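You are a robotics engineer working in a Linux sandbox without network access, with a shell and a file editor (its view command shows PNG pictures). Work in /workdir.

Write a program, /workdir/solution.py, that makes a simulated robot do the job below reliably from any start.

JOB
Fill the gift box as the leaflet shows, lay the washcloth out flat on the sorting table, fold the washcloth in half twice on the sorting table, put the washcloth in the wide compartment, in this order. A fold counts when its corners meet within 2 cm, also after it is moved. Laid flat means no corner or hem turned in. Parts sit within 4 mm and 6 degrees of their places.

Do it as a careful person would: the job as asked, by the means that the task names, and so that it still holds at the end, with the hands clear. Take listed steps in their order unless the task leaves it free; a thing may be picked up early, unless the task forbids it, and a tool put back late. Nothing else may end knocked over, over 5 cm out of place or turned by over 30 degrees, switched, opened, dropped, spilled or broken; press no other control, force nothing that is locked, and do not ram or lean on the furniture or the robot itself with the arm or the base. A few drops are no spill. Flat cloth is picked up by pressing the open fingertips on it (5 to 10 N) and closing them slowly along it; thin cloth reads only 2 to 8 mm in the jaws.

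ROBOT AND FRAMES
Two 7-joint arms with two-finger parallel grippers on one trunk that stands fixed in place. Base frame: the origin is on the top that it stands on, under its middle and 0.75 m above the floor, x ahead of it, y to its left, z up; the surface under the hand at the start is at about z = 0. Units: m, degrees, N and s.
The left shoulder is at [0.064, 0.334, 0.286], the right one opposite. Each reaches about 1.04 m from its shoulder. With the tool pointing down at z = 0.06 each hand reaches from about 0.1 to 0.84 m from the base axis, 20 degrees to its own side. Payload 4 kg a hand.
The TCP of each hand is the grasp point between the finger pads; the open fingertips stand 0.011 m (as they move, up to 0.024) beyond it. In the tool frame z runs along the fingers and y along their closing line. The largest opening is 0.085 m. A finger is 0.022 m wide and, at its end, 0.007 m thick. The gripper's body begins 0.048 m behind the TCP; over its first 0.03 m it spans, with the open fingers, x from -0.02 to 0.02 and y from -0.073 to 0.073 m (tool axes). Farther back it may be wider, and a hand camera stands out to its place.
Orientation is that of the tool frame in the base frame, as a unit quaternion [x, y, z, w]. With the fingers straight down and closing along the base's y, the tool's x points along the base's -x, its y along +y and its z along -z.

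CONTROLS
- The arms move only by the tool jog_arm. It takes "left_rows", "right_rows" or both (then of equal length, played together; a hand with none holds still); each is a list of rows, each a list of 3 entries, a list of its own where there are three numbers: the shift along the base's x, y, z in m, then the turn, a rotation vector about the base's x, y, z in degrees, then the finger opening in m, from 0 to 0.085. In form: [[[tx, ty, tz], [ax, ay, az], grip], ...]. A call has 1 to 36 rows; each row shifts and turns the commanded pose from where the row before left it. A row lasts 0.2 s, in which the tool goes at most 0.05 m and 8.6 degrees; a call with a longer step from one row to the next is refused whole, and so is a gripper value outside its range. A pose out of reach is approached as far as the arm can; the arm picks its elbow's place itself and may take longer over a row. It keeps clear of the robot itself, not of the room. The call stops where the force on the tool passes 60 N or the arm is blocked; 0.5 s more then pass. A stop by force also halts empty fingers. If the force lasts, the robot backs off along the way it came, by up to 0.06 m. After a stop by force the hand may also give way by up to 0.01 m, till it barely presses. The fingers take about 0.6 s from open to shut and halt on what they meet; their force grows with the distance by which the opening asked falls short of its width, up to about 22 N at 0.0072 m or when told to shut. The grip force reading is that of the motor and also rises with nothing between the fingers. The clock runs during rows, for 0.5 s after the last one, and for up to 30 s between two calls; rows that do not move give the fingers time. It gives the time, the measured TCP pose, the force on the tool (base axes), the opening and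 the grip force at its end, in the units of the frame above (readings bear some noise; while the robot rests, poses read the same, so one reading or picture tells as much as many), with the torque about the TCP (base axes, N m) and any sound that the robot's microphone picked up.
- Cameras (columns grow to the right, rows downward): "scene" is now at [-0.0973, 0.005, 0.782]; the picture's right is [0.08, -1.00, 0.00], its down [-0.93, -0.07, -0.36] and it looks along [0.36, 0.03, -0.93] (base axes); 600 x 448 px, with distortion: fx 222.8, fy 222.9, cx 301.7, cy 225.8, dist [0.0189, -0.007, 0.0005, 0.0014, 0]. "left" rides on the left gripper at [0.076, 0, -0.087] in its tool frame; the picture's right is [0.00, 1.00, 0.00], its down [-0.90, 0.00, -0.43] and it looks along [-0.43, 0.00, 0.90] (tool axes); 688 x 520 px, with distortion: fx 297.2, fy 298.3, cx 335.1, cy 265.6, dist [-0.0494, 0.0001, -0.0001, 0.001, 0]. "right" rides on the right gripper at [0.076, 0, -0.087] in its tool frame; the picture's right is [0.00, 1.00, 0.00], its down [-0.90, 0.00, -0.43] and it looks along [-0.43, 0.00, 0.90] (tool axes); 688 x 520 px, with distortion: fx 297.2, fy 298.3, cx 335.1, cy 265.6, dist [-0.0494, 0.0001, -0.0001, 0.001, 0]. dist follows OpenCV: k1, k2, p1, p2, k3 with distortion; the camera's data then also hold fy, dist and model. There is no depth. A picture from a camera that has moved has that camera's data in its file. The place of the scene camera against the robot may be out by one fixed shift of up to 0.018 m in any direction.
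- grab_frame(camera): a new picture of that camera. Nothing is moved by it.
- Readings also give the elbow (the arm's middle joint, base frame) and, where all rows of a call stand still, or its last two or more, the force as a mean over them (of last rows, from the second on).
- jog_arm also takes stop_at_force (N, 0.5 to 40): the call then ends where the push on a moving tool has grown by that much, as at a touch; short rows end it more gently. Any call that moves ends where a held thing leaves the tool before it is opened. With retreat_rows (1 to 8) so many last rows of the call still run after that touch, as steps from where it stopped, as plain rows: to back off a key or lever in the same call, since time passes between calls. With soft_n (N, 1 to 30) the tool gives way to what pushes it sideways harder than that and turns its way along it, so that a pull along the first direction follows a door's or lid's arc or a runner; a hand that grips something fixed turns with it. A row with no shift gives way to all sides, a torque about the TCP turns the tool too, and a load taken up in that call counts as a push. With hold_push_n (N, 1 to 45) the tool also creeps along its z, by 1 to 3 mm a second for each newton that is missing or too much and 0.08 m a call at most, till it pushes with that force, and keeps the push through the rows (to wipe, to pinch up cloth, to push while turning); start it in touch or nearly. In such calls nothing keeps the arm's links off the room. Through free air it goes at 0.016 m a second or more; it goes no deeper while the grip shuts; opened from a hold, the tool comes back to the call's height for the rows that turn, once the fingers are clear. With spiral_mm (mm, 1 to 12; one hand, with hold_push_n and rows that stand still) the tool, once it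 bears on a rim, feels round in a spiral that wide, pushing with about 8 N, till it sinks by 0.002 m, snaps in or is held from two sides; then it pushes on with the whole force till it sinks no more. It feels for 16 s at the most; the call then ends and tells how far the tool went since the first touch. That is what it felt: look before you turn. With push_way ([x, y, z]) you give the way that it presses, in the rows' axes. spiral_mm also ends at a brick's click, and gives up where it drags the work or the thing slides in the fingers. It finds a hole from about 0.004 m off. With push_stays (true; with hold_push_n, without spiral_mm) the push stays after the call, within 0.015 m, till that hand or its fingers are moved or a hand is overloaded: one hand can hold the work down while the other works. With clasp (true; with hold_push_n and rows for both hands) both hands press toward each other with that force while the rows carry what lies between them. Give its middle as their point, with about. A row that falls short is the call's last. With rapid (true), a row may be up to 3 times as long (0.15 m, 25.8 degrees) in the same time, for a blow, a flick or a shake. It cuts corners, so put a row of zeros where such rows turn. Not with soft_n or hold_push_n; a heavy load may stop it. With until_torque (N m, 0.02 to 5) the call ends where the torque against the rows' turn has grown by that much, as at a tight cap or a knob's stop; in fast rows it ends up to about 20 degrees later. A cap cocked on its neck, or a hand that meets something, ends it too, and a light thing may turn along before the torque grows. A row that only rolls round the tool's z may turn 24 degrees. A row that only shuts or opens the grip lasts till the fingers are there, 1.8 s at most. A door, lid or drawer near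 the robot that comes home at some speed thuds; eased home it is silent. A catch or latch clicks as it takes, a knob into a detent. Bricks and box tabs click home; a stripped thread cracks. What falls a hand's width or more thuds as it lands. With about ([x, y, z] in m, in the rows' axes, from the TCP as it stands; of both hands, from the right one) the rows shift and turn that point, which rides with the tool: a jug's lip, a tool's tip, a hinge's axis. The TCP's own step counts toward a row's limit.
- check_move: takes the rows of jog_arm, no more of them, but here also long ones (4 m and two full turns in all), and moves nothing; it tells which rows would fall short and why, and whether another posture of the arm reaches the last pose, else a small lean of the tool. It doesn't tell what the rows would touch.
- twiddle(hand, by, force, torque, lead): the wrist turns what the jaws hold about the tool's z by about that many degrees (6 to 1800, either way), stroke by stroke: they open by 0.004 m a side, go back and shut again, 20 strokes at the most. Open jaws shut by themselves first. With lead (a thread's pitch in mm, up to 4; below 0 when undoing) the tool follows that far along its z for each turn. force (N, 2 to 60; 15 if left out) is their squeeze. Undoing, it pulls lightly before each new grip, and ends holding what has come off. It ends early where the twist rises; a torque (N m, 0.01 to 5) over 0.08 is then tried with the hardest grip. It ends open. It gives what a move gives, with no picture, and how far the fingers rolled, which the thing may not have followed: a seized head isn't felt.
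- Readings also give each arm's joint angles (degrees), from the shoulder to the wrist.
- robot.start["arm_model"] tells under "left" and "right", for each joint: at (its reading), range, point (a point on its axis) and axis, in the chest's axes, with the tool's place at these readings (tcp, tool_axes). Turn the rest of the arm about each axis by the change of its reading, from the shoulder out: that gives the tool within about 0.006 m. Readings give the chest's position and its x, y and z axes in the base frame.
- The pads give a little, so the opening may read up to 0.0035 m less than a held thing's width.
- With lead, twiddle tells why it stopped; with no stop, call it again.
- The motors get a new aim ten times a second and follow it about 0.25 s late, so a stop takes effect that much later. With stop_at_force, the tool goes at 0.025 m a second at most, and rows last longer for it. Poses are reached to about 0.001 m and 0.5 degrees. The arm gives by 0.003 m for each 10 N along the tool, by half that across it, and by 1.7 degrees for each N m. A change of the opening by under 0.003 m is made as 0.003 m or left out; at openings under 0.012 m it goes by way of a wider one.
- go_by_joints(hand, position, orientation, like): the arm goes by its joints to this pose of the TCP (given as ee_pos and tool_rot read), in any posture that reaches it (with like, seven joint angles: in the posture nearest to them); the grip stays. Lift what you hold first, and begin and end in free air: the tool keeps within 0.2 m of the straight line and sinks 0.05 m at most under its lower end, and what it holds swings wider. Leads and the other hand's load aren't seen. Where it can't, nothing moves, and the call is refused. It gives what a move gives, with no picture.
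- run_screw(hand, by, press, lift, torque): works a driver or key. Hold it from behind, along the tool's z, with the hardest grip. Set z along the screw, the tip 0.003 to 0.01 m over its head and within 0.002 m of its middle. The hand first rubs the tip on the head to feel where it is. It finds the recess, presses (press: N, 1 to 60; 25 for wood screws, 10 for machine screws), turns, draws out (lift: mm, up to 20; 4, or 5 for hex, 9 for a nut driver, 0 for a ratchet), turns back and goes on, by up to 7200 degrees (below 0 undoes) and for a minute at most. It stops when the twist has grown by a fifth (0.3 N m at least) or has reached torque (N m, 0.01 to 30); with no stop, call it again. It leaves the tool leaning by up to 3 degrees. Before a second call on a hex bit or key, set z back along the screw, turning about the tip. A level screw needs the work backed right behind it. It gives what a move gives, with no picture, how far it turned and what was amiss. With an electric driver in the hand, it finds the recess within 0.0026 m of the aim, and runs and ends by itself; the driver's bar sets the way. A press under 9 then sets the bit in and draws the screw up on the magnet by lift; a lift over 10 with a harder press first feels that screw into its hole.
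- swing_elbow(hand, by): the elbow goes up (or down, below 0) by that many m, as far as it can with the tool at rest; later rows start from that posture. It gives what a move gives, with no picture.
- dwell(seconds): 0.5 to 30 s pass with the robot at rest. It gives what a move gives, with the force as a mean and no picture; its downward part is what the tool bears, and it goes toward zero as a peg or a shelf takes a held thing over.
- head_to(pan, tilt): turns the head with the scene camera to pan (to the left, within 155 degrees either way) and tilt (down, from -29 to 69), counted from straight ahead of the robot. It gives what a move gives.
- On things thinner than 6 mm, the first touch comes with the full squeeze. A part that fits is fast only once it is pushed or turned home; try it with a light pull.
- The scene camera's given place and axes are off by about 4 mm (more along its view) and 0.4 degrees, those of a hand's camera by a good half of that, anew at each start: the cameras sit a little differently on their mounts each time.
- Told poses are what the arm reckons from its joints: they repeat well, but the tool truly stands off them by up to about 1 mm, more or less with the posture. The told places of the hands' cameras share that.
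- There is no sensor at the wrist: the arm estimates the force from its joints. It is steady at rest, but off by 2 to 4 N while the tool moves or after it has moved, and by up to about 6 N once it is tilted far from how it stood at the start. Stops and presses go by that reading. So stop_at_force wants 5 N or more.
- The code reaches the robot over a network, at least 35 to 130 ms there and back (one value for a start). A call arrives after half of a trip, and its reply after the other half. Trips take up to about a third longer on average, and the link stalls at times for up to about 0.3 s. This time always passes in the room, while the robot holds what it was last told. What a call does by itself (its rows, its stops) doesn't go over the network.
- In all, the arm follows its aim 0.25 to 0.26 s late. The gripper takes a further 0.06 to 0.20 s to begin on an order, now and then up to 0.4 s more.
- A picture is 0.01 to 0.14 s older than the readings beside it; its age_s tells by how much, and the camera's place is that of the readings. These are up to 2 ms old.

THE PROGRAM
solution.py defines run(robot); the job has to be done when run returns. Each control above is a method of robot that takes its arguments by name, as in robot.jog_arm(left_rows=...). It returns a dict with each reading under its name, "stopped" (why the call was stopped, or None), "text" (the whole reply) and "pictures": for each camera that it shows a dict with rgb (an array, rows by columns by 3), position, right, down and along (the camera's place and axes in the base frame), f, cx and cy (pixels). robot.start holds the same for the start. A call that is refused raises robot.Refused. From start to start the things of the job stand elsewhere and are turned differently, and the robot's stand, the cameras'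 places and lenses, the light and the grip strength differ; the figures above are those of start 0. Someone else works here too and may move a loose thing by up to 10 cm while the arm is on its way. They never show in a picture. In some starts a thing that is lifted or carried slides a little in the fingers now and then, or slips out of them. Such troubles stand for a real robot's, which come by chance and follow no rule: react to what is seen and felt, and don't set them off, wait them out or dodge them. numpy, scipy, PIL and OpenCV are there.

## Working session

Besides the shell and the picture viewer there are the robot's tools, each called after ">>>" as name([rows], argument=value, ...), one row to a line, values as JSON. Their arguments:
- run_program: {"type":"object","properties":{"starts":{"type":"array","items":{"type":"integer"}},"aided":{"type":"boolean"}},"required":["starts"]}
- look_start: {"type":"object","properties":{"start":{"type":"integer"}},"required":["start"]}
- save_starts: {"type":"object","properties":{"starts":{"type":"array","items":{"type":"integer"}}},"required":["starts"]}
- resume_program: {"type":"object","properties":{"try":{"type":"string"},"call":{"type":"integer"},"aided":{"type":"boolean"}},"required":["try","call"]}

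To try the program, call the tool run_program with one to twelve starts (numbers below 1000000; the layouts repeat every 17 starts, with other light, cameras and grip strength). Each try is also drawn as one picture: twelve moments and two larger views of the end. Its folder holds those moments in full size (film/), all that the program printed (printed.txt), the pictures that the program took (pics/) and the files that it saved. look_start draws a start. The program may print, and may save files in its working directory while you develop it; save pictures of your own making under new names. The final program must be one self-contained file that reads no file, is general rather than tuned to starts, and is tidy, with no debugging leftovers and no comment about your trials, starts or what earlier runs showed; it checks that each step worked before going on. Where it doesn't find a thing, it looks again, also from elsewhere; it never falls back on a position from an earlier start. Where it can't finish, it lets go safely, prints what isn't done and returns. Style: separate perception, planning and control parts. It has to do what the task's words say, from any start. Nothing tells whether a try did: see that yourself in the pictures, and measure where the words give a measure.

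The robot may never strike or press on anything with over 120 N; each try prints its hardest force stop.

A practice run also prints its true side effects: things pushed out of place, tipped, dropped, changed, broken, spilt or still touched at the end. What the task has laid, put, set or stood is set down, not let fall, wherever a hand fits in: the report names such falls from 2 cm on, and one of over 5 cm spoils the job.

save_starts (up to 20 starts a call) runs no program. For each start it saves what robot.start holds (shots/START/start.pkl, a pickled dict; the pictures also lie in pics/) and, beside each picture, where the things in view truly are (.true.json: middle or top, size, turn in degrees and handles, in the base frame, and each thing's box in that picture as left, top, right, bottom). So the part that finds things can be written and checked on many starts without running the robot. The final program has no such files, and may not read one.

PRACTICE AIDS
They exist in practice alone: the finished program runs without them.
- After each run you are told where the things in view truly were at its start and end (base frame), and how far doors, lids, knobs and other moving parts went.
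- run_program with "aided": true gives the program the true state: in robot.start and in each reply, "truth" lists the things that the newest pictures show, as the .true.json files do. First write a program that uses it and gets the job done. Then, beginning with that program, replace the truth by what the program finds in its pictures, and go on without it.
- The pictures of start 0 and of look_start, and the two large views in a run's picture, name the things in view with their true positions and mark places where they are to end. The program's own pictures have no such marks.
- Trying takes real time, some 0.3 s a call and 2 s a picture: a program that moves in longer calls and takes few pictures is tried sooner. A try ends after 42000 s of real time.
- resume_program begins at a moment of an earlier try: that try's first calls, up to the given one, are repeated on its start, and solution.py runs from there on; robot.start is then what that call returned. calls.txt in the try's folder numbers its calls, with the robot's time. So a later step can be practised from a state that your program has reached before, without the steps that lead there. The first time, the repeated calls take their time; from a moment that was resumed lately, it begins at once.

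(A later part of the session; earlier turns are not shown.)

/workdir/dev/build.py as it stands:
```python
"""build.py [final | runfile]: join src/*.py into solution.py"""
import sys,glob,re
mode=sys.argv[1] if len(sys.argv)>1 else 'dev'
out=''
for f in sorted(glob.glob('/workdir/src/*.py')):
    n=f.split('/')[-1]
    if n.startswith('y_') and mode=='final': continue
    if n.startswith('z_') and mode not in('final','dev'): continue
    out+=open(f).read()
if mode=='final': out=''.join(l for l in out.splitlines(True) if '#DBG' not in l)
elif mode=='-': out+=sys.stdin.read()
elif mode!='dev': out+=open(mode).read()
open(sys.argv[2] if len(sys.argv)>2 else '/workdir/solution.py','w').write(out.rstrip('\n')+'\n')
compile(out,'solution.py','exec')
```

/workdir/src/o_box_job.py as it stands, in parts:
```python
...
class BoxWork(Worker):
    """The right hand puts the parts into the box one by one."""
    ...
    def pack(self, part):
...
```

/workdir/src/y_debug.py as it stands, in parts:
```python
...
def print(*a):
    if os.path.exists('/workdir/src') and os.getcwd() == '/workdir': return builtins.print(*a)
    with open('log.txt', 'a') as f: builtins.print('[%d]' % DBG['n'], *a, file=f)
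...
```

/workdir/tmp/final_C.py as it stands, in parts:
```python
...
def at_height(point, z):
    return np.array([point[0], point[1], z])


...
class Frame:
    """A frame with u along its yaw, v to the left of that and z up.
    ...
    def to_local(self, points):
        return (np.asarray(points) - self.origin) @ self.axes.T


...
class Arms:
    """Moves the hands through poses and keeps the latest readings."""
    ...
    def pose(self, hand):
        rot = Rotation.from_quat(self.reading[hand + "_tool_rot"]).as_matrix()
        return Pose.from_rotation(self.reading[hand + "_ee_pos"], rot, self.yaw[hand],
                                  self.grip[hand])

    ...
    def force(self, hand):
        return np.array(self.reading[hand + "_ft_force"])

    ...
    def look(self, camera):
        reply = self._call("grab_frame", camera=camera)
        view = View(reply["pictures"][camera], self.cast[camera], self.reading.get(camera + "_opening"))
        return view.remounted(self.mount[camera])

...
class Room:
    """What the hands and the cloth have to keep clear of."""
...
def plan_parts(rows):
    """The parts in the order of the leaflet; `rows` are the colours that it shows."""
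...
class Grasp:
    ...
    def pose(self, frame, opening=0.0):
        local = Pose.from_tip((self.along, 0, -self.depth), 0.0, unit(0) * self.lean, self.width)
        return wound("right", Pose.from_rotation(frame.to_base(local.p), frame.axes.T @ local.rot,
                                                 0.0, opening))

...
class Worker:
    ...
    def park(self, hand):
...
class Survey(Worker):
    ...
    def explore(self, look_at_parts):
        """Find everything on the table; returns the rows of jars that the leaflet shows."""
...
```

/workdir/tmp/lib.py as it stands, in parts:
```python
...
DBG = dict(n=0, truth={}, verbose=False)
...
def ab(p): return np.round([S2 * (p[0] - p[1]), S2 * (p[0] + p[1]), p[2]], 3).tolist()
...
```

>>> run_program(starts=[235,236,237,238,239,240,241,242,243,244,245,246])

```text
start 235: the program ran to its end; ended at 660 s after 375 calls; force stops 0; side effects: none; picture: runs/152_start235/film.png
truly, at the start (base frame, m): long strip middle [0.566, -0.481, 0.028], turned -45.0 degrees; short strip middle [0.495, -0.551, 0.028], turned -45.0 degrees; short strip middle [0.531, -0.516, 0.028], turned -45.0 degrees; pink jar middle [0.443, -0.591, 0.04], turned -44.0 degrees; yellow jar middle [0.465, -0.754, 0.037], turned -105.0 degrees; green jar middle [0.388, -0.539, 0.04], turned 53.0 degrees; purple jar middle [0.347, -0.598, 0.04], turned -107.0 degrees; orange jar middle [0.507, -0.65, 0.04], turned 18.0 degrees; blue jar middle [0.4, -0.651, 0.04], turned -82.0 degrees; washcloth middle [0.119, -0.148, 0.022], its own corners [[0.148, -0.187, 0.003], [0.133, -0.07, 0.007], [0.044, -0.151, 0.035], [0.115, -0.256, 0.003]], 30% lying open; sorting table top [0.362, -0.189, 0.0], turned -45.0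 degrees; wide compartment top [0.365, -0.381, 0.01], turned -45.0 degrees; gift leaflet middle [0.446, -0.11, 0.133], turned -56.0 degrees; gift board middle [0.407, -0.498, 0.01], turned -45.0 degrees; teal t-shirt middle [0.607, -0.788, 0.037], its own corners (two of the hem, then the upper outer ends) [[0.662, -0.845, 0.002], [0.603, -0.801, 0.001], [0.638, -0.688, 0.001], [0.586, -0.885, 0.001]], the middle of its top edge [0.557, -0.72, 0.005], 19% lying open; gift box middle [0.328, -0.419, 0.031], turned -45.0 degrees
truly, at the end (base frame, m): long strip middle [0.267, -0.48, 0.03], turned -45.0 degrees; short strip middle [0.246, -0.46, 0.03], turned -135.0 degrees; short strip middle [0.287, -0.501, 0.03], turned -135.0 degrees; pink jar middle [0.245, -0.421, 0.043], turned -44.0 degrees; yellow jar middle [0.286, -0.462, 0.043], turned -87.0 degrees; green jar middle [0.328, -0.502, 0.043], turned 52.0 degrees; purple jar middle [0.208, -0.459, 0.043], turned -113.0 degrees; orange jar middle [0.248, -0.5, 0.043], turned 17.0 degrees; blue jar middle [0.289, -0.54, 0.043], turned -82.0 degrees; washcloth middle [0.361, -0.354, 0.023], its own corners [[0.367, -0.264, 0.021], [0.354, -0.276, 0.036], [0.358, -0.273, 0.013], [0.368, -0.269, 0.016]], 25% lying open; sorting table top [0.362, -0.189, 0.0], turned -45.0 degrees; wide compartment top [0.367, -0.382, 0.01], turned -45.0 degrees; gift box middle [0.329, -0.419, 0.031], turned -45.0 degrees; gift leaflet middle [0.458, -0.103, 0.133], turned -56.0 degrees; gift board middle [0.407, -0.498, 0.01], turned -45.0 degrees
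The purple jar needs another try: it is not in the fingers
Flattening starts over: the cloth slipped out of the fingers
Done: the box is filled and the folded washcloth lies in its wide compartment.

start 236: the program ran to its end; ended at 832 s after 474 calls; force stops 0; side effects: none; picture: runs/152_start236/film.png
truly, at the start (base frame, m): long strip middle [0.566, -0.481, 0.028], turned -45.0 degrees; short strip middle [0.495, -0.552, 0.028], turned -45.0 degrees; short strip middle [0.53, -0.516, 0.028], turned -45.0 degrees; pink jar middle [0.453, -0.598, 0.04], turned -7.0 degrees; yellow jar middle [0.467, -0.726, 0.04], turned 151.0 degrees; green jar middle [0.4, -0.544, 0.04], turned -32.0 degrees; purple jar middle [0.346, -0.598, 0.04], turned -107.0 degrees; orange jar middle [0.506, -0.651, 0.04], turned 18.0 degrees; blue jar middle [0.4, -0.651, 0.04], turned -82.0 degrees; washcloth middle [0.074, -0.16, 0.022], its own corners [[0.108, -0.196, 0.003], [0.073, -0.082, 0.006], [0.002, -0.173, 0.032], [0.076, -0.266, 0.003]], 29% lying open; sorting table top [0.362, -0.189, 0.0], turned -45.0 degrees; wide compartment top [0.365, -0.381, 0.01], turned -45.0 degrees; gift leaflet middle [0.462, -0.073, 0.133], turned -45.0 degrees; gift board middle [0.407, -0.499, 0.01], turned -45.0 degrees; gift box middle [0.327, -0.419, 0.031], turned -45.0 degrees; teal t-shirt middle [0.606, -0.788, 0.037], its own corners (two of the hem, then the upper outer ends) [[0.662, -0.845, 0.002], [0.602, -0.801, 0.001], [0.638, -0.688, 0.001], [0.586, -0.885, 0.001]], the middle of its top edge [0.556, -0.72, 0.005], 19% lying open
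truly, at the end (base frame, m): long strip middle [0.266, -0.483, 0.03], turned -45.0 degrees; short strip middle [0.245, -0.462, 0.03], turned -134.0 degrees; short strip middle [0.287, -0.503, 0.03], turned -135.0 degrees; pink jar middle [0.244, -0.423, 0.043], turned -8.0 degrees; yellow jar middle [0.285, -0.464, 0.043], turned 148.0 degrees; green jar middle [0.325, -0.505, 0.043], turned -33.0 degrees; purple jar middle [0.206, -0.463, 0.043], turned -108.0 degrees; orange jar middle [0.246, -0.501, 0.043], turned 17.0 degrees; blue jar middle [0.288, -0.544, 0.043], turned -84.0 degrees; washcloth middle [0.361, -0.355, 0.023], its own corners [[0.362, -0.27, 0.039], [0.349, -0.281, 0.012], [0.369, -0.269, 0.016], [0.368, -0.267, 0.027]], 26% lying open; sorting table top [0.362, -0.189, 0.0], turned -45.0 degrees; wide compartment top [0.366, -0.383, 0.01], turned -45.0 degrees; gift box middle [0.328, -0.421, 0.031], turned -45.0 degrees; gift board middle [0.407, -0.499, 0.01], turned -45.0 degrees; gift leaflet middle [0.462, -0.073, 0.133], turned -45.0 degrees
Folding starts over: the corners do not meet
Done: the box is filled and the folded washcloth lies in its wide compartment.

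start 237: the program ran to its end; ended at 633 s after 364 calls; force stops 0; side effects: none; picture: runs/152_start237/film.png
truly, at the start (base frame, m): long strip middle [0.566, -0.481, 0.028], turned -45.0 degrees; short strip middle [0.495, -0.552, 0.028], turned -45.0 degrees; short strip middle [0.53, -0.516, 0.028], turned -45.0 degrees; pink jar middle [0.453, -0.598, 0.04], turned -7.0 degrees; yellow jar middle [0.441, -0.737, 0.04], turned -15.0 degrees; green jar middle [0.4, -0.544, 0.04], turned -32.0 degrees; purple jar middle [0.333, -0.623, 0.04], turned -76.0 degrees; orange jar middle [0.54, -0.656, 0.04], turned 41.0 degrees; blue jar middle [0.386, -0.677, 0.04], turned 130.0 degrees; washcloth middle [0.128, -0.146, 0.021], its own corners [[0.155, -0.189, 0.003], [0.143, -0.074, 0.003], [0.061, -0.136, 0.031], [0.096, -0.255, 0.003]], 29% lying open; sorting table top [0.362, -0.189, 0.0], turned -45.0 degrees; wide compartment top [0.365, -0.381, 0.01], turned -45.0 degrees; gift leaflet middle [0.407, -0.04, 0.133], turned -58.0 degrees; gift board middle [0.407, -0.499, 0.01], turned -45.0 degrees; gift box middle [0.327, -0.419, 0.031], turned -45.0 degrees; teal t-shirt middle [0.606, -0.788, 0.037], its own corners (two of the hem, then the upper outer ends) [[0.662, -0.845, 0.002], [0.602, -0.801, 0.001], [0.638, -0.688, 0.001], [0.586, -0.885, 0.001]], the middle of its top edge [0.556, -0.72, 0.005], 19% lying open
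truly, at the end (base frame, m): long strip middle [0.267, -0.48, 0.03], turned -45.0 degrees; short strip middle [0.246, -0.46, 0.03], turned -135.0 degrees; short strip middle [0.288, -0.501, 0.03], turned -135.0 degrees; pink jar middle [0.245, -0.422, 0.043], turned -8.0 degrees; yellow jar middle [0.285, -0.462, 0.043], turned -16.0 degrees; purple jar middle [0.208, -0.459, 0.043], turned -76.0 degrees; orange jar middle [0.247, -0.499, 0.043], turned 40.0 degrees; washcloth middle [0.362, -0.354, 0.023], its own corners [[0.366, -0.266, 0.018], [0.366, -0.27, 0.013], [0.358, -0.273, 0.041], [0.368, -0.265, 0.025]], 26% lying open; sorting table top [0.362, -0.189, 0.0], turned -45.0 degrees; wide compartment top [0.367, -0.381, 0.01], turned -45.0 degrees; gift box middle [0.329, -0.419, 0.031], turned -45.0 degrees; gift board middle [0.407, -0.499, 0.01], turned -45.0 degrees; gift leaflet middle [0.415, -0.035, 0.133], turned -58.0 degrees
truly, parts that move: right drawer of the table slides from 0 (shut) to 310 (open) mm: 0 at the start, 0 to 0 on the way, 0 at the end
Flattening starts over: no side corner landed in the open
Done: the box is filled and the folded washcloth lies in its wide compartment.

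start 238: the program ran to its end; ended at 626 s after 364 calls; force stops 0; side effects: none; picture: runs/152_start238/film.png
truly, at the start (base frame, m): long strip middle [0.566, -0.481, 0.028], turned -45.0 degrees; short strip middle [0.495, -0.551, 0.028], turned -45.0 degrees; short strip middle [0.531, -0.516, 0.028], turned -45.0 degrees; pink jar middle [0.453, -0.597, 0.04], turned -7.0 degrees; yellow jar middle [0.417, -0.743, 0.037], turned 25.0 degrees; green jar middle [0.4, -0.544, 0.04], turned -32.0 degrees; purple jar middle [0.347, -0.598, 0.04], turned -107.0 degrees; orange jar middle [0.54, -0.68, 0.037], turned 95.0 degrees; blue jar middle [0.4, -0.651, 0.04], turned -82.0 degrees; washcloth middle [0.089, -0.157, 0.021], its own corners [[0.121, -0.195, 0.003], [0.082, -0.085, 0.005], [0.023, -0.172, 0.03], [0.092, -0.267, 0.003]], 28% lying open; sorting table top [0.362, -0.189, 0.0], turned -45.0 degrees; wide compartment top [0.365, -0.381, 0.01], turned -45.0 degrees; gift leaflet middle [0.389, -0.051, 0.133], turned -35.0 degrees; gift board middle [0.407, -0.498, 0.01], turned -45.0 degrees; gift box middle [0.328, -0.419, 0.031], turned -45.0 degrees
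truly, at the end (base frame, m): long strip middle [0.265, -0.481, 0.03], turned -45.0 degrees; short strip middle [0.244, -0.46, 0.03], turned -135.0 degrees; short strip middle [0.285, -0.502, 0.03], turned -136.0 degrees; pink jar middle [0.242, -0.42, 0.043], turned -8.0 degrees; yellow jar middle [0.284, -0.463, 0.043], turned 24.0 degrees; green jar middle [0.323, -0.504, 0.043], turned -33.0 degrees; purple jar middle [0.205, -0.458, 0.043], turned -108.0 degrees; orange jar middle [0.245, -0.499, 0.043], turned 110.0 degrees; blue jar middle [0.286, -0.543, 0.043], turned -79.0 degrees; washcloth middle [0.359, -0.356, 0.023], its own corners [[0.376, -0.274, 0.019], [0.366, -0.267, 0.017], [0.358, -0.273, 0.027], [0.362, -0.269, 0.013]], 25% lying open; sorting table top [0.362, -0.189, 0.0], turned -45.0 degrees; wide compartment top [0.365, -0.382, 0.01], turned -46.0 degrees; gift box middle [0.327, -0.42, 0.031], turned -46.0 degrees; gift board middle [0.407, -0.498, 0.01], turned -45.0 degrees; gift leaflet middle [0.409, -0.03, 0.133], turned -38.0 degrees
truly, parts that move: right drawer of the table slides from 0 (shut) to 310 (open) mm: 0 at the start, 0 to 0 on the way, 0 at the end
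Done: the box is filled and the folded washcloth lies in its wide compartment.

start 239: the program ran to its end; ended at 552 s after 317 calls; force stops 0; side effects: none; picture: runs/152_start239/film.png
truly, at the start (base frame, m): long strip middle [0.566, -0.481, 0.028], turned -45.0 degrees; short strip middle [0.495, -0.551, 0.028], turned -45.0 degrees; short strip middle [0.531, -0.516, 0.028], turned -45.0 degrees; pink jar middle [0.453, -0.597, 0.04], turned -7.0 degrees; yellow jar middle [0.435, -0.718, 0.04], turned 44.0 degrees; green jar middle [0.4, -0.544, 0.04], turned -32.0 degrees; purple jar middle [0.347, -0.598, 0.04], turned -107.0 degrees; orange jar middle [0.539, -0.65, 0.04], turned -29.0 degrees; blue jar middle [0.4, -0.651, 0.04], turned -82.0 degrees; washcloth middle [0.146, -0.147, 0.02], its own corners [[0.178, -0.186, 0.003], [0.157, -0.073, 0.005], [0.041, -0.063, 0.007], [0.15, -0.263, 0.003]], 34% lying open; sorting table top [0.362, -0.189, 0.0], turned -45.0 degrees; wide compartment top [0.365, -0.381, 0.01], turned -45.0 degrees; gift leaflet middle [0.466, -0.08, 0.133], turned -48.0 degrees; gift board middle [0.407, -0.498, 0.01], turned -45.0 degrees; gift box middle [0.328, -0.419, 0.031], turned -45.0 degrees; teal t-shirt middle [0.607, -0.788, 0.037], its own corners (two of the hem, then the upper outer ends) [[0.662, -0.845, 0.002], [0.603, -0.801, 0.001], [0.638, -0.688, 0.001], [0.586, -0.885, 0.001]], the middle of its top edge [0.557, -0.72, 0.005], 19% lying open
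truly, at the end (base frame, m): long strip middle [0.266, -0.483, 0.03], turned -45.0 degrees; short strip middle [0.245, -0.462, 0.03], turned -136.0 degrees; short strip middle [0.286, -0.504, 0.03], turned -134.0 degrees; pink jar middle [0.243, -0.422, 0.043], turned -8.0 degrees; yellow jar middle [0.285, -0.465, 0.043], turned 44.0 degrees; green jar middle [0.323, -0.504, 0.043], turned -33.0 degrees; purple jar middle [0.206, -0.46, 0.043], turned -108.0 degrees; orange jar middle [0.248, -0.503, 0.043], turned -32.0 degrees; washcloth middle [0.358, -0.356, 0.023], its own corners [[0.354, -0.277, 0.013], [0.358, -0.273, 0.03], [0.367, -0.266, 0.021], [0.363, -0.271, 0.015]], 26% lying open; sorting table top [0.362, -0.189, 0.0], turned -45.0 degrees; wide compartment top [0.366, -0.383, 0.01], turned -45.0 degrees; gift box middle [0.328, -0.421, 0.031], turned -45.0 degrees; gift board middle [0.407, -0.498, 0.01], turned -45.0 degrees; gift leaflet middle [0.466, -0.08, 0.133], turned -48.0 degrees
Done: the box is filled and the folded washcloth lies in its wide compartment.

start 240: the program ran to its end; ended at 678 s after 386 calls; force stops 0; side effects: none; picture: runs/152_start240/film.png
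truly, at the start (base frame, m): long strip middle [0.531, -0.516, 0.028], turned -45.0 degrees; short strip middle [0.46, -0.587, 0.028], turned -45.0 degrees; short strip middle [0.495, -0.551, 0.028], turned -45.0 degrees; pink jar middle [0.418, -0.633, 0.04], turned -7.0 degrees; yellow jar middle [0.42, -0.769, 0.04], turned -88.0 degrees; green jar middle [0.365, -0.58, 0.04], turned -32.0 degrees; purple jar middle [0.311, -0.633, 0.04], turned -107.0 degrees; orange jar middle [0.475, -0.717, 0.04], turned 19.0 degrees; blue jar middle [0.364, -0.686, 0.04], turned -82.0 degrees; washcloth middle [0.06, -0.143, 0.022], its own corners [[0.095, -0.177, 0.003], [0.057, -0.065, 0.007], [0.008, -0.168, 0.035], [0.061, -0.25, 0.003]], 28% lying open; sorting table top [0.327, -0.224, 0.0], turned -45.0 degrees; wide compartment top [0.33, -0.417, 0.01], turned -45.0 degrees; gift leaflet middle [0.392, -0.066, 0.133], turned -60.0 degrees; gift box middle [0.292, -0.455, 0.031], turned -45.0 degrees; gift board middle [0.371, -0.534, 0.01], turned -45.0 degrees
truly, at the end (base frame, m): pink jar middle [0.208, -0.458, 0.043], turned -8.0 degrees; yellow jar middle [0.248, -0.497, 0.043], turned -88.0 degrees; green jar middle [0.29, -0.542, 0.043], turned -56.0 degrees; washcloth middle [0.324, -0.391, 0.023], its own corners [[0.321, -0.309, 0.028], [0.328, -0.305, 0.012], [0.329, -0.303, 0.017], [0.332, -0.301, 0.023]], 26% lying open; sorting table top [0.327, -0.224, 0.0], turned -45.0 degrees; wide compartment top [0.33, -0.418, 0.01], turned -45.0 degrees; gift box middle [0.292, -0.456, 0.031], turned -45.0 degrees; gift board middle [0.371, -0.534, 0.01], turned -45.0 degrees; gift leaflet middle [0.423, -0.045, 0.133], turned -57.0 degrees
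Done: the box is filled and the folded washcloth lies in its wide compartment.

start 241: the program ran to its end; ended at 503 s after 278 calls; force stops 0; side effects: gift jar blue on the floor; picture: runs/152_start241/film.png
truly, at the start (base frame, m): long strip middle [0.495, -0.481, 0.028], turned -45.0 degrees; short strip middle [0.424, -0.551, 0.028], turned -45.0 degrees; short strip middle [0.46, -0.516, 0.028], turned -45.0 degrees; pink jar middle [0.383, -0.597, 0.04], turned -7.0 degrees; yellow jar middle [0.367, -0.757, 0.038], turned -60.0 degrees; green jar middle [0.33, -0.544, 0.04], turned -32.0 degrees; purple jar middle [0.276, -0.598, 0.04], turned -107.0 degrees; orange jar middle [0.436, -0.65, 0.04], turned 18.0 degrees; blue jar middle [0.329, -0.651, 0.04], turned -82.0 degrees; washcloth middle [-0.035, -0.178, 0.021], its own corners [[0.001, -0.212, 0.003], [-0.044, -0.108, 0.005], [-0.097, -0.195, 0.03], [-0.029, -0.287, 0.003]], 28% lying open; sorting table top [0.292, -0.189, 0.0], turned -45.0 degrees; wide compartment top [0.295, -0.381, 0.01], turned -45.0 degrees; gift leaflet middle [0.433, -0.083, 0.133], turned -54.0 degrees; gift board middle [0.336, -0.498, 0.01], turned -45.0 degrees; gift box middle [0.257, -0.419, 0.031], turned -45.0 degrees
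truly, at the end (base frame, m): long strip middle [0.196, -0.481, 0.03], turned -45.0 degrees; short strip middle [0.176, -0.46, 0.03], turned 45.0 degrees; short strip middle [0.216, -0.501, 0.03], turned -135.0 degrees; pink jar middle [0.173, -0.421, 0.044], turned 1.0 degrees; yellow jar middle [0.214, -0.462, 0.044], turned 5.0 degrees; green jar middle [0.255, -0.502, 0.044], turned -33.0 degrees; purple jar middle [0.136, -0.459, 0.043], turned -107.0 degrees; orange jar middle [0.177, -0.499, 0.043], turned 18.0 degrees; blue jar middle [0.121, -0.831, -0.727], turned 176.0 degrees; washcloth middle [-0.035, -0.178, 0.021], its own corners [[0.001, -0.212, 0.003], [-0.044, -0.108, 0.005], [-0.097, -0.195, 0.03], [-0.029, -0.287, 0.003]], 28% lying open; sorting table top [0.292, -0.189, 0.0], turned -45.0 degrees; wide compartment top [0.295, -0.381, 0.01], turned -45.0 degrees; teal t-shirt middle [0.536, -0.788, 0.037], its own corners (two of the hem, then the upper outer ends) [[0.592, -0.845, 0.002], [0.532, -0.801, 0.001], [0.567, -0.688, 0.001], [0.515, -0.885, 0.001]], the middle of its top edge [0.486, -0.72, 0.005], 19% lying open; gift leaflet middle [0.433, -0.083, 0.133], turned -54.0 degrees; gift board middle [0.336, -0.498, 0.01], turned -45.0 degrees; gift box middle [0.257, -0.419, 0.031], turned -45.0 degrees
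truly, parts that move: right drawer of the table slides from 0 (shut) to 310 (open) mm: 0 at the start, 0 to 0 on the way, 0 at the end
The pink jar needs another try: stopped in row 4 (right hand): the held thing left the tool; the commanded pose is now the measured one
The yellow jar needs another try: stopped in row 4 (right hand): the held thing left the tool; the commanded pose is now the measured one
The blue jar needs another try: stopped in row 4 (right hand): the held thing left the tool; the commanded pose is now the measured one
The blue jar needs another try: the blue jar is not in sight
The blue jar needs another try: the blue jar is not in sight
The blue jar needs another try: the blue jar is not in sight
The blue jar needs another try: the blue jar is not in sight
The blue jar needs another try: the blue jar is not in sight
Not done: fill the gift box; lay the washcloth flat, fold it twice and put it in the box (the blue jar is not in the box).

start 242: the program ran to its end; ended at 770 s after 411 calls; force stops 0; side effects: none; picture: runs/152_start242/film.png
truly, at the start (base frame, m): long strip middle [0.495, -0.481, 0.028], turned -45.0 degrees; short strip middle [0.424, -0.551, 0.028], turned -45.0 degrees; short strip middle [0.46, -0.516, 0.028], turned -45.0 degrees; pink jar middle [0.383, -0.597, 0.04], turned -7.0 degrees; yellow jar middle [0.382, -0.704, 0.04], turned -57.0 degrees; green jar middle [0.33, -0.544, 0.04], turned -32.0 degrees; purple jar middle [0.255, -0.609, 0.04], turned -39.0 degrees; orange jar middle [0.436, -0.65, 0.04], turned 18.0 degrees; blue jar middle [0.329, -0.651, 0.04], turned -82.0 degrees; washcloth middle [0.009, -0.158, 0.021], its own corners [[0.045, -0.189, 0.003], [-0.006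, -0.085, 0.007], [-0.056, -0.184, 0.033], [0.035, -0.26, 0.003]], 28% lying open; sorting table top [0.292, -0.189, 0.0], turned -45.0 degrees; wide compartment top [0.295, -0.381, 0.01], turned -45.0 degrees; gift leaflet middle [0.394, -0.052, 0.133], turned -59.0 degrees; teal t-shirt middle [0.536, -0.788, 0.037], its own corners (two of the hem, then the upper outer ends) [[0.592, -0.845, 0.002], [0.532, -0.801, 0.001], [0.567, -0.688, 0.001], [0.515, -0.885, 0.001]], the middle of its top edge [0.486, -0.72, 0.005], 19% lying open; gift board middle [0.336, -0.498, 0.01], turned -45.0 degrees; gift box middle [0.257, -0.419, 0.031], turned -45.0 degrees
truly, at the end (base frame, m): long strip middle [0.484, -0.521, 0.016], turned -47.0 degrees; short strip middle [0.164, -0.451, 0.035], turned 41.0 degrees; short strip middle [0.212, -0.457, 0.015], turned -48.0 degrees; pink jar middle [0.374, -0.598, 0.04], turned -9.0 degrees; yellow jar middle [0.371, -0.705, 0.04], turned -59.0 degrees; green jar middle [0.334, -0.545, 0.04], turned -26.0 degrees; purple jar middle [0.245, -0.607, 0.04], turned -41.0 degrees; orange jar middle [0.426, -0.652, 0.04], turned 16.0 degrees; blue jar middle [0.319, -0.65, 0.04], turned -84.0 degrees; washcloth middle [0.009, -0.158, 0.021], its own corners [[0.045, -0.189, 0.003], [-0.006, -0.085, 0.007], [-0.056, -0.184, 0.033], [0.035, -0.26, 0.003]], 28% lying open; sorting table top [0.292, -0.189, 0.0], turned -45.0 degrees; wide compartment top [0.303, -0.394, 0.015], turned -48.0 degrees; gift board middle [0.329, -0.498, 0.01], turned -47.0 degrees; teal t-shirt middle [0.536, -0.788, 0.037], its own corners (two of the hem, then the upper outer ends) [[0.592, -0.845, 0.002], [0.532, -0.801, 0.001], [0.567, -0.688, 0.001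], [0.515, -0.885, 0.001]], the middle of its top edge [0.486, -0.72, 0.005], 19% lying open; gift box middle [0.262, -0.429, 0.035], turned -48.0 degrees; gift leaflet middle [0.394, -0.052, 0.133], turned -59.0 degrees
The long strip needs another try: it does not go in
The long strip needs another try: it does not go in
The long strip needs another try: it does not go in
The long strip needs another try: the long strip is not in sight
The short strip needs another try: it catches on the rim
The short strip needs another try: it does not go in
The short strip needs another try: it does not go in
The short strip needs another try: the short strip is not in sight
The short strip needs another try: the short strip is not in sight
The short strip needs another try: the short strip is not in sight
The short strip needs another try: the short strip is not in sight
The short strip needs another try: the short strip is not in sight
The short strip needs another try: the short strip is not in sight
Not done: fill the gift box; lay the washcloth flat, fold it twice and put it in the box (the short strip is not in the box).

start 243: the program ran to its end; ended at 631 s after 353 calls; force stops 0; side effects: none; picture: runs/152_start243/film.png
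truly, at the start (base frame, m): long strip middle [0.566, -0.481, 0.028], turned -45.0 degrees; short strip middle [0.495, -0.552, 0.028], turned -45.0 degrees; short strip middle [0.53, -0.516, 0.028], turned -45.0 degrees; pink jar middle [0.453, -0.598, 0.04], turned -7.0 degrees; yellow jar middle [0.438, -0.725, 0.04], turned 116.0 degrees; green jar middle [0.4, -0.544, 0.04], turned -32.0 degrees; purple jar middle [0.346, -0.598, 0.04], turned -107.0 degrees; orange jar middle [0.506, -0.651, 0.04], turned 18.0 degrees; blue jar middle [0.4, -0.651, 0.04], turned -82.0 degrees; washcloth middle [0.15, -0.116, 0.02], its own corners [[0.182, -0.159, 0.003], [0.171, -0.043, 0.003], [0.082, -0.111, 0.027], [0.125, -0.224, 0.003]], 32% lying open; sorting table top [0.362, -0.189, 0.0], turned -45.0 degrees; wide compartment top [0.365, -0.381, 0.01], turned -45.0 degrees; gift leaflet middle [0.398, -0.02, 0.133], turned -28.0 degrees; gift board middle [0.407, -0.499, 0.01], turned -45.0 degrees; gift box middle [0.327, -0.419, 0.031], turned -45.0 degrees
truly, at the end (base frame, m): long strip middle [0.267, -0.481, 0.03], turned -45.0 degrees; short strip middle [0.246, -0.46, 0.03], turned -134.0 degrees; short strip middle [0.287, -0.501, 0.03], turned -135.0 degrees; pink jar middle [0.246, -0.421, 0.043], turned -7.0 degrees; yellow jar middle [0.286, -0.462, 0.043], turned 115.0 degrees; green jar middle [0.327, -0.503, 0.043], turned -33.0 degrees; purple jar middle [0.207, -0.458, 0.043], turned -108.0 degrees; orange jar middle [0.247, -0.5, 0.043], turned 16.0 degrees; washcloth middle [0.36, -0.355, 0.023], its own corners [[0.368, -0.267, 0.018], [0.365, -0.266, 0.013], [0.357, -0.274, 0.033], [0.367, -0.264, 0.024]], 26% lying open; sorting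 table top [0.362, -0.189, 0.0], turned -45.0 degrees; wide compartment top [0.367, -0.382, 0.01], turned -45.0 degrees; gift box middle [0.329, -0.42, 0.031], turned -45.0 degrees; gift board middle [0.407, -0.498, 0.01], turned -45.0 degrees; gift leaflet middle [0.409, -0.006, 0.133], turned -31.0 degrees
Done: the box is filled and the folded washcloth lies in its wide compartment.

start 244: the program ran to its end; ended at 1261 s after 703 calls; force stops 0; side effects: none; picture: runs/152_start244/film.png
truly, at the start (base frame, m): long strip middle [0.566, -0.481, 0.028], turned -45.0 degrees; short strip middle [0.495, -0.552, 0.028], turned -45.0 degrees; short strip middle [0.53, -0.516, 0.028], turned -45.0 degrees; pink jar middle [0.453, -0.598, 0.04], turned -7.0 degrees; yellow jar middle [0.467, -0.716, 0.04], turned 130.0 degrees; green jar middle [0.4, -0.544, 0.04], turned -32.0 degrees; purple jar middle [0.346, -0.598, 0.04], turned -107.0 degrees; orange jar middle [0.506, -0.651, 0.04], turned 18.0 degrees; blue jar middle [0.4, -0.651, 0.04], turned -82.0 degrees; washcloth middle [0.132, -0.18, 0.022], its own corners [[0.159, -0.218, 0.003], [0.134, -0.101, 0.007], [0.063, -0.196, 0.032], [0.135, -0.285, 0.003]], 27% lying open; sorting table top [0.362, -0.189, 0.0], turned -45.0 degrees; wide compartment top [0.365, -0.381, 0.01], turned -45.0 degrees; gift leaflet middle [0.423, -0.079, 0.133], turned -38.0 degrees; gift board middle [0.407, -0.499, 0.01], turned -45.0 degrees; gift box middle [0.327, -0.419, 0.031], turned -45.0 degrees; teal t-shirt middle [0.606, -0.788, 0.037], its own corners (two of the hem, then the upper outer ends) [[0.662, -0.845, 0.002], [0.602, -0.801, 0.001], [0.638, -0.688, 0.001], [0.586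, -0.885, 0.001]], the middle of its top edge [0.556, -0.72, 0.005], 19% lying open
truly, at the end (base frame, m): long strip middle [0.268, -0.482, 0.03], turned -45.0 degrees; short strip middle [0.247, -0.461, 0.03], turned -135.0 degrees; short strip middle [0.288, -0.502, 0.03], turned -135.0 degrees; pink jar middle [0.246, -0.422, 0.043], turned -8.0 degrees; yellow jar middle [0.285, -0.462, 0.043], turned 130.0 degrees; green jar middle [0.326, -0.504, 0.043], turned -33.0 degrees; purple jar middle [0.209, -0.46, 0.043], turned -108.0 degrees; orange jar middle [0.25, -0.501, 0.043], turned 17.0 degrees; blue jar middle [0.289, -0.541, 0.043], turned -80.0 degrees; washcloth middle [0.362, -0.355, 0.023], its own corners [[0.367, -0.267, 0.035], [0.353, -0.278, 0.013], [0.37, -0.268, 0.013], [0.371, -0.268, 0.018]], 25% lying open; sorting table top [0.362, -0.189, 0.0], turned -45.0 degrees; wide compartment top [0.367, -0.382, 0.01], turned -45.0 degrees; gift box middle [0.329, -0.42, 0.031], turned -45.0 degrees; gift board middle [0.406, -0.499, 0.01], turned -45.0 degrees; gift leaflet middle [0.444, -0.06, 0.133], turned -42.0 degrees
Folding starts over: the corners do not meet
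Folding starts over: the corners do not meet
Flattening starts over: the cloth is no longer where it was seen
Done: the box is filled and the folded washcloth lies in its wide compartment.

start 245: the program ran to its end; ended at 1196 s after 671 calls; force stops 0; side effects: none; picture: runs/152_start245/film.png
truly, at the start (base frame, m): long strip middle [0.566, -0.481, 0.028], turned -45.0 degrees; short strip middle [0.495, -0.552, 0.028], turned -45.0 degrees; short strip middle [0.53, -0.516, 0.028], turned -45.0 degrees; pink jar middle [0.453, -0.598, 0.04], turned -7.0 degrees; yellow jar middle [0.448, -0.745, 0.04], turned 92.0 degrees; green jar middle [0.4, -0.544, 0.04], turned -32.0 degrees; purple jar middle [0.346, -0.598, 0.04], turned -107.0 degrees; orange jar middle [0.52, -0.681, 0.04], turned 13.0 degrees; blue jar middle [0.4, -0.651, 0.04], turned -82.0 degrees; washcloth middle [0.102, -0.163, 0.021], its own corners [[0.138, -0.197, 0.003], [0.088, -0.089, 0.007], [0.032, -0.189, 0.031], [0.129, -0.264, 0.003]], 28% lying open; sorting table top [0.362, -0.189, 0.0], turned -45.0 degrees; wide compartment top [0.365, -0.381, 0.01], turned -45.0 degrees; gift leaflet middle [0.497, -0.071, 0.133], turned -33.0 degrees; gift board middle [0.407, -0.499, 0.01], turned -45.0 degrees; teal t-shirt middle [0.606, -0.788, 0.037], its own corners (two of the hem, then the upper outer ends) [[0.662, -0.845, 0.002], [0.602, -0.801, 0.001], [0.638, -0.688, 0.001], [0.586, -0.885, 0.001]], the middle of its top edge [0.556, -0.72, 0.005], 19% lying open; gift box middle [0.327, -0.419, 0.031], turned -45.0 degrees
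truly, at the end (base frame, m): long strip middle [0.268, -0.481, 0.03], turned -45.0 degrees; short strip middle [0.246, -0.46, 0.03], turned -135.0 degrees; short strip middle [0.288, -0.501, 0.03], turned -134.0 degrees; pink jar middle [0.247, -0.422, 0.043], turned -7.0 degrees; yellow jar middle [0.287, -0.461, 0.043], turned 137.0 degrees; green jar middle [0.327, -0.502, 0.043], turned 24.0 degrees; purple jar middle [0.209, -0.459, 0.043], turned -108.0 degrees; orange jar middle [0.247, -0.499, 0.043], turned 12.0 degrees; washcloth middle [0.364, -0.353, 0.023], its own corners [[0.363, -0.267, 0.023], [0.351, -0.279, 0.018], [0.359, -0.272, 0.013], [0.36, -0.27, 0.033]], 25% lying open; sorting table top [0.362, -0.189, 0.0], turned -45.0 degrees; wide compartment top [0.367, -0.381, 0.01], turned -45.0 degrees; gift box middle [0.329, -0.419, 0.031], turned -45.0 degrees; gift board middle [0.407, -0.498, 0.01], turned -45.0 degrees; gift leaflet middle [0.497, -0.071, 0.133], turned -33.0 degrees
truly, parts that move: right drawer of the table slides from 0 (shut) to 310 (open) mm: 0 at the start, 0 to 0 on the way, 0 at the end
The green jar needs another try: stopped in row 4 (right hand): the held thing left the tool; the commanded pose is now the measured one
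The blue jar needs another try: stopped in row 7 (right hand): the held thing left the tool; the commanded pose is now the measured one
The blue jar needs another try: stopped in row 4 (right hand): the held thing left the tool; the commanded pose is now the measured one
The blue jar needs another try: stopped in row 6 (right hand): the held thing left the tool; the commanded pose is now the measured one
The blue jar needs another try: stopped in row 4 (right hand): the held thing left the tool; the commanded pose is now the measured one
Folding starts over: the corners do not meet
Flattening starts over: the right arm fell short
Flattening starts over: the right arm fell short
Done: the box is filled and the folded washcloth lies in its wide compartment.

start 246: the program ran to its end; ended at 1048 s after 553 calls; force stops 0; side effects: none; picture: runs/152_start246/film.png
truly, at the start (base frame, m): long strip middle [0.566, -0.481, 0.028], turned -45.0 degrees; short strip middle [0.495, -0.551, 0.028], turned -45.0 degrees; short strip middle [0.531, -0.516, 0.028], turned -45.0 degrees; pink jar middle [0.453, -0.597, 0.04], turned -7.0 degrees; yellow jar middle [0.453, -0.704, 0.04], turned -57.0 degrees; green jar middle [0.4, -0.544, 0.04], turned -32.0 degrees; purple jar middle [0.347, -0.598, 0.04], turned -107.0 degrees; orange jar middle [0.507, -0.65, 0.04], turned 18.0 degrees; blue jar middle [0.4, -0.651, 0.04], turned -82.0 degrees; washcloth middle [0.035, -0.143, 0.021], its own corners [[0.072, -0.173, 0.003], [0.021, -0.069, 0.006], [-0.032, -0.168, 0.031], [0.06, -0.244, 0.003]], 29% lying open; sorting table top [0.362, -0.189, 0.0], turned -45.0 degrees; wide compartment top [0.365, -0.381, 0.01], turned -45.0 degrees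; gift leaflet middle [0.406, -0.056, 0.133], turned -34.0 degrees; gift board middle [0.407, -0.498, 0.01], turned -45.0 degrees; gift box middle [0.328, -0.419, 0.031], turned -45.0 degrees; teal t-shirt middle [0.607, -0.788, 0.037], its own corners (two of the hem, then the upper outer ends) [[0.662, -0.845, 0.002], [0.603, -0.801, 0.001], [0.638, -0.688, 0.001], [0.586, -0.885, 0.001]], the middle of its top edge [0.557, -0.72, 0.005], 19% lying open
truly, at the end (base frame, m): long strip middle [0.266, -0.482, 0.03], turned -45.0 degrees; short strip middle [0.246, -0.461, 0.03], turned -135.0 degrees; pink jar middle [0.246, -0.422, 0.043], turned -8.0 degrees; yellow jar middle [0.285, -0.463, 0.043], turned -58.0 degrees; purple jar middle [0.208, -0.46, 0.043], turned -108.0 degrees; washcloth middle [0.355, -0.359, 0.023], its own corners [[0.356, -0.275, 0.029], [0.363, -0.271, 0.013], [0.363, -0.269, 0.018], [0.369, -0.268, 0.021]], 25% lying open; sorting table top [0.362, -0.189, 0.0], turned -45.0 degrees; wide compartment top [0.366, -0.383, 0.01], turned -45.0 degrees; gift box middle [0.328, -0.42, 0.031], turned -45.0 degrees; gift board middle [0.406, -0.499, 0.01], turned -45.0 degrees; gift leaflet middle [0.425, -0.037, 0.133], turned -39.0 degrees
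Flattening starts over: no side corner landed in the open
Flattening starts over: no side corner landed in the open
Flattening starts over: the cloth is no longer where it was seen
Done: the box is filled and the folded washcloth lies in its wide compartment.
```

```bash
cd /workdir && cat > tmp/g152.py <<'EOF'
import numpy as np
C={235:[[0.367, -0.264, 0.021], [0.354, -0.276, 0.036], [0.358, -0.273, 0.013], [0.368, -0.269, 0.016]],
236:[[0.362, -0.27, 0.039], [0.349, -0.281, 0.012], [0.369, -0.269, 0.016], [0.368, -0.267, 0.027]],
237:[[0.366, -0.266, 0.018], [0.366, -0.27, 0.013], [0.358, -0.273, 0.041], [0.368, -0.265, 0.025]],
238:[[0.376, -0.274, 0.019], [0.366, -0.267, 0.017], [0.358, -0.273, 0.027], [0.362, -0.269, 0.013]],
239:[[0.354, -0.277, 0.013], [0.358, -0.273, 0.03], [0.367, -0.266, 0.021], [0.363, -0.271, 0.015]],
240:[[0.321, -0.309, 0.028], [0.328, -0.305, 0.012], [0.329, -0.303, 0.017], [0.332, -0.301, 0.023]],
243:[[0.368, -0.267, 0.018], [0.365, -0.266, 0.013], [0.357, -0.274, 0.033], [0.367, -0.264, 0.024]],
244:[[0.367, -0.267, 0.035], [0.353, -0.278, 0.013], [0.37, -0.268, 0.013], [0.371, -0.268, 0.018]],
245:[[0.363, -0.267, 0.023], [0.351, -0.279, 0.018], [0.359, -0.272, 0.013], [0.36, -0.27, 0.033]],
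246:[[0.356, -0.275, 0.029], [0.363, -0.271, 0.013], [0.363, -0.269, 0.018], [0.369, -0.268, 0.021]]}
S=.5**.5
for k,c in C.items():
    c=np.array(c); c=c[np.argsort(c[:,2])]; ab=np.c_[S*(c[:,0]-c[:,1]),S*(c[:,0]+c[:,1]),c[:,2]]*1e3
    print(k,'xy %.1f 3d %.1f'%(np.linalg.norm((c[:,None]-c[None])[...,:2],axis=2).max()*1e3,np.linalg.norm(c[:,None]-c[None],axis=2).max()*1e3),(ab-[ab[:,0].min(),ab[:,1].max(),0]).round().astype(int).tolist())
EOF
python3 tmp/g152.py; ls runs/152_start242/pics | head -50 | tr '\n' ' '; sed -n 25,75p runs/152_start242/calls.txt | tr '\n' ';'
```

```text
235 xy 17.7 3d 25.4 [[1, -13, 13], [5, -3, 16], [1, 0, 21], [0, -18, 36]]
236 xy 23.6 3d 31.9 [[0, -23, 12], [6, -1, 16], [4, 0, 27], [1, -6, 39]]
237 xy 12.8 3d 29.3 [[4, -5, 13], [1, -2, 18], [1, 0, 25], [0, -13, 41]]
238 xy 18.0 3d 19.7 [[0, -6, 13], [1, -2, 17], [13, 0, 19], [0, -12, 27]]
239 xy 17.0 3d 18.8 [[0, -17, 13], [2, -6, 15], [1, 0, 21], [0, -11, 30]]
240 xy 13.6 3d 17.9 [[2, -6, 12], [1, -4, 17], [2, 0, 23], [0, -13, 28]]
243 xy 14.1 3d 23.0 [[0, -3, 13], [3, -1, 18], [0, 0, 24], [0, -14, 33]]
244 xy 20.6 3d 28.3 [[0, -20, 13], [5, -1, 13], [6, 0, 18], [2, -2, 35]]
245 xy 17.0 3d 20.1 [[1, -6, 13], [0, -17, 18], [0, 0, 23], [0, -4, 33]]
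246 xy 14.8 3d 17.9 [[2, -6, 13], [1, -5, 18], [4, 0, 21], [0, -14, 29]]
000_left.json 000_left.png 000_right.json 000_right.png 000_scene.json 000_scene.png 006_left.json 006_left.png 010_right.json 010_right.png 012_right.json 012_right.png 015_right.json 015_right.png 017_right.json 017_right.png 020_right.json 020_right.png 022_left.json 022_left.png 025_left.json 025_left.png 029_right.json 029_right.png 031_right.json 031_right.png 040_right.json 040_right.png 064_right.json 064_right.png 067_right.json 067_right.png 075_right.json 075_right.png 098_right.json 098_right.png 101_right.json 101_right.png 109_right.json 109_right.png 131_right.json 131_right.png 133_right.json 133_right.png 136_right.json 136_right.png 138_right.json 138_right.png 140_right.json 140_right.png 25 56.4 s jog_arm;26 57.1 s jog_arm;27 58.9 s jog_arm;28 60.1 s jog_arm;29 61.5 s jog_arm;30 64.4 s jog_arm;31 64.5 s grab_frame;32 66.1 s jog_arm;33 67.4 s jog_arm;34 68.6 s jog_arm;35 69.4 s jog_arm;36 71.7 s jog_arm;37 73.2 s jog_arm;38 74.2 s jog_arm;39 76.2 s jog_arm;40 77.7 s jog_arm;41 78.7 s jog_arm;42 80.6 s jog_arm;43 82.2 s jog_arm;44 85.6 s jog_arm;45 87.6 s jog_arm;46 88.9 s jog_arm;47 90.7 s jog_arm;48 91.7 s jog_arm;49 94.7 s jog_arm;50 94.8 s grab_frame;51 96.6 s jog_arm;52 96.7 s grab_frame;53 99.8 s jog_arm;54 100.8 s jog_arm;55 102.5 s jog_arm;56 103.5 s jog_arm;57 104.9 s jog_arm;58 107.7 s jog_arm;59 107.7 s grab_frame;60 109.2 s jog_arm;61 110.5 s jog_arm;62 111.7 s jog_arm;63 112.5 s jog_arm;64 114.7 s jog_arm;65 116.3 s jog_arm;66 117.3 s jog_arm;67 119.6 s jog_arm;68 121.2 s jog_arm;69 122.2 s jog_arm;70 124.0 s jog_arm;71 125.6 s jog_arm;72 129.4 s jog_arm;73 131.7 s jog_arm;74 132.5 s jog_arm;75 134.4 s jog_arm;
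```

View /workdir/runs/152_start242/film.png

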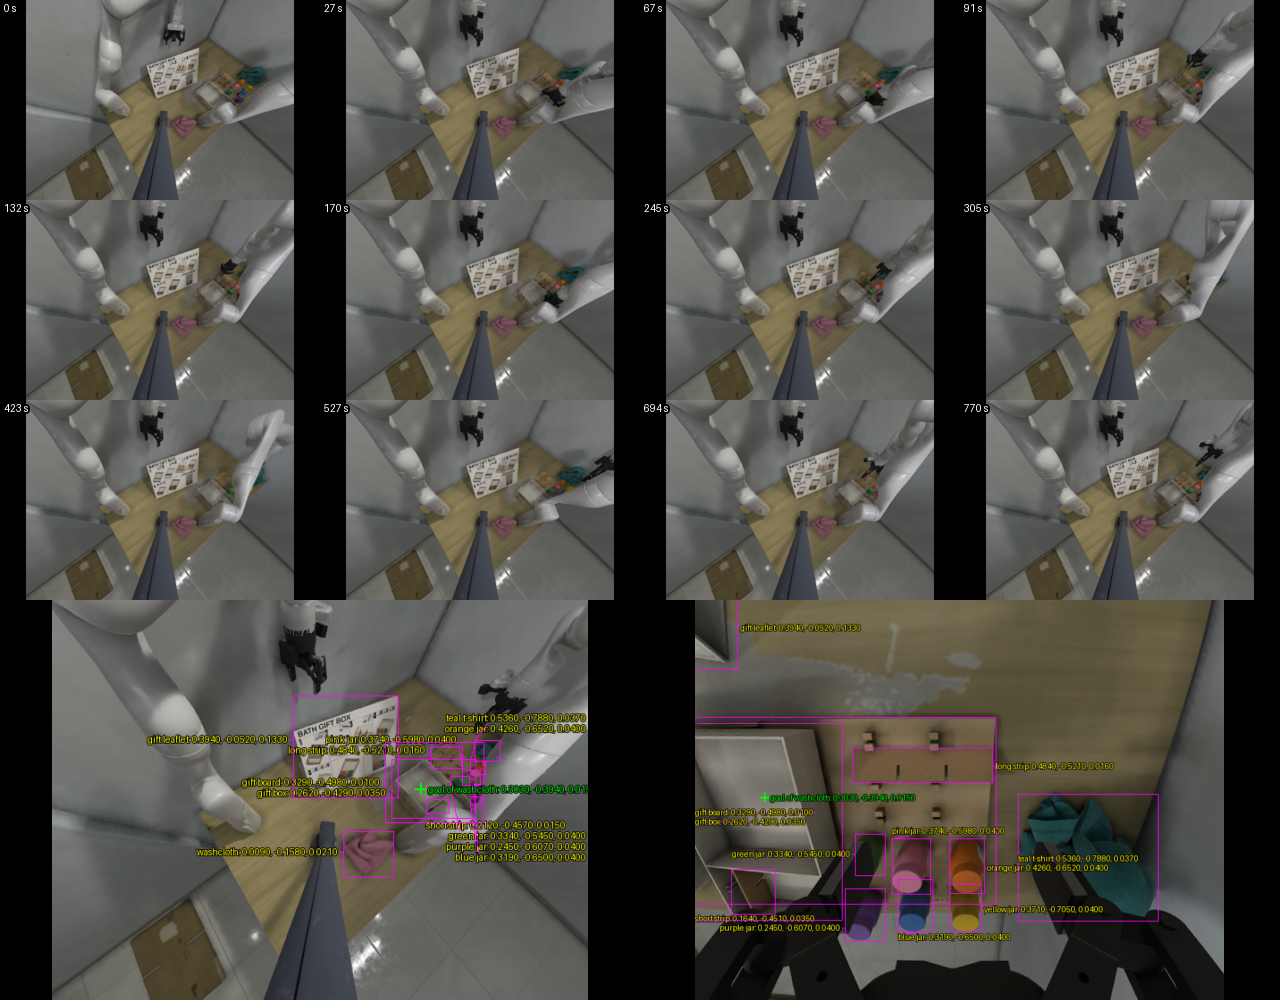

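```bash
cd /workdir && cat > tmp/r51.py <<'EOF'
def run(robot):
    arms, room = Arms(robot), Room()
    survey, box = Survey(arms, room), BoxWork(arms, room)
    plain = arms.creep
    def creep(*a, **k):
        r = plain(*a, **k)
        arms.look("right"); T = DBG["truth"]; s, b = T["long strip"][0], T["gift box"][0]
        B = Frame(at_height(b["centre"], 0), b["yaw"])
        print("    creep", r, "strip in box", np.round(B.to_local(s["centre"]) * 1e3, 1), s["yaw"] - b["yaw"], s["tilt"], "box", ab(b["centre"]), b["yaw"], "tip", np.round(B.to_local(arms.pose("right").tip) * 1e3, 1), "F", ab(arms.force("right")))
        return r
    arms.creep = creep
    try:
        parts = plan_parts(survey.explore(box.look_around))
        box.park("left")
        box.pack(parts[0])
        print("STRIPS DONE", arms.reading["t"])
    except Exception as trouble:
        import traceback; print(traceback.format_exc()[-300:])
EOF
cat tmp/r51.py | python3 dev/build.py -
```

```text
(no output)
```

>>> run_program(starts=[242], aided=true)

```text
start 242: the program ran to its end; ended at 75 s after 42 calls; force stops 0; side effects: none; picture: runs/153_start242/film.png
truly, at the start (base frame, m): long strip middle [0.495, -0.481, 0.028], turned -45.0 degrees; short strip middle [0.424, -0.551, 0.028], turned -45.0 degrees; short strip middle [0.46, -0.516, 0.028], turned -45.0 degrees; pink jar middle [0.383, -0.597, 0.04], turned -7.0 degrees; yellow jar middle [0.382, -0.704, 0.04], turned -57.0 degrees; green jar middle [0.33, -0.544, 0.04], turned -32.0 degrees; purple jar middle [0.255, -0.609, 0.04], turned -39.0 degrees; orange jar middle [0.436, -0.65, 0.04], turned 18.0 degrees; blue jar middle [0.329, -0.651, 0.04], turned -82.0 degrees; washcloth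 middle [0.009, -0.158, 0.021], its own corners [[0.045, -0.189, 0.003], [-0.006, -0.085, 0.007], [-0.056, -0.184, 0.033], [0.035, -0.26, 0.003]], 28% lying open; sorting table top [0.292, -0.189, 0.0], turned -45.0 degrees; wide compartment top [0.295, -0.381, 0.01], turned -45.0 degrees; gift leaflet middle [0.394, -0.052, 0.133], turned -59.0 degrees; teal t-shirt middle [0.536, -0.788, 0.037], its own corners (two of the hem, then the upper outer ends) [[0.592, -0.845, 0.002], [0.532, -0.801, 0.001], [0.567, -0.688, 0.001], [0.515, -0.885, 0.001]], the middle of its top edge [0.486, -0.72, 0.005], 19% lying open; gift board middle [0.336, -0.498, 0.01], turned -45.0 degrees; gift box middle [0.257, -0.419, 0.031], turned -45.0 degrees
truly, at the end (base frame, m): long strip middle [0.195, -0.481, 0.03], turned -45.0 degrees; short strip middle [0.424, -0.551, 0.028], turned -45.0 degrees; short strip middle [0.46, -0.516, 0.028], turned -45.0 degrees; pink jar middle [0.383, -0.597, 0.04], turned -7.0 degrees; yellow jar middle [0.382, -0.704, 0.04], turned -57.0 degrees; green jar middle [0.33, -0.544, 0.04], turned -32.0 degrees; purple jar middle [0.255, -0.609, 0.04], turned -39.0 degrees; orange jar middle [0.436, -0.65, 0.04], turned 18.0 degrees; blue jar middle [0.329, -0.651, 0.04], turned -82.0 degrees; washcloth middle [0.009, -0.158, 0.021], its own corners [[0.045, -0.189, 0.003], [-0.006, -0.085, 0.007], [-0.056, -0.184, 0.033], [0.035, -0.26, 0.003]], 28% lying open; sorting table top [0.292, -0.189, 0.0], turned -45.0 degrees; wide compartment top [0.295, -0.381, 0.01], turned -45.0 degrees; gift box middle [0.257, -0.419, 0.031], turned -45.0 degrees; gift board middle [0.336, -0.498, 0.01], turned -45.0 degrees; gift leaflet middle [0.394, -0.052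, 0.133], turned -59.0 degrees
```

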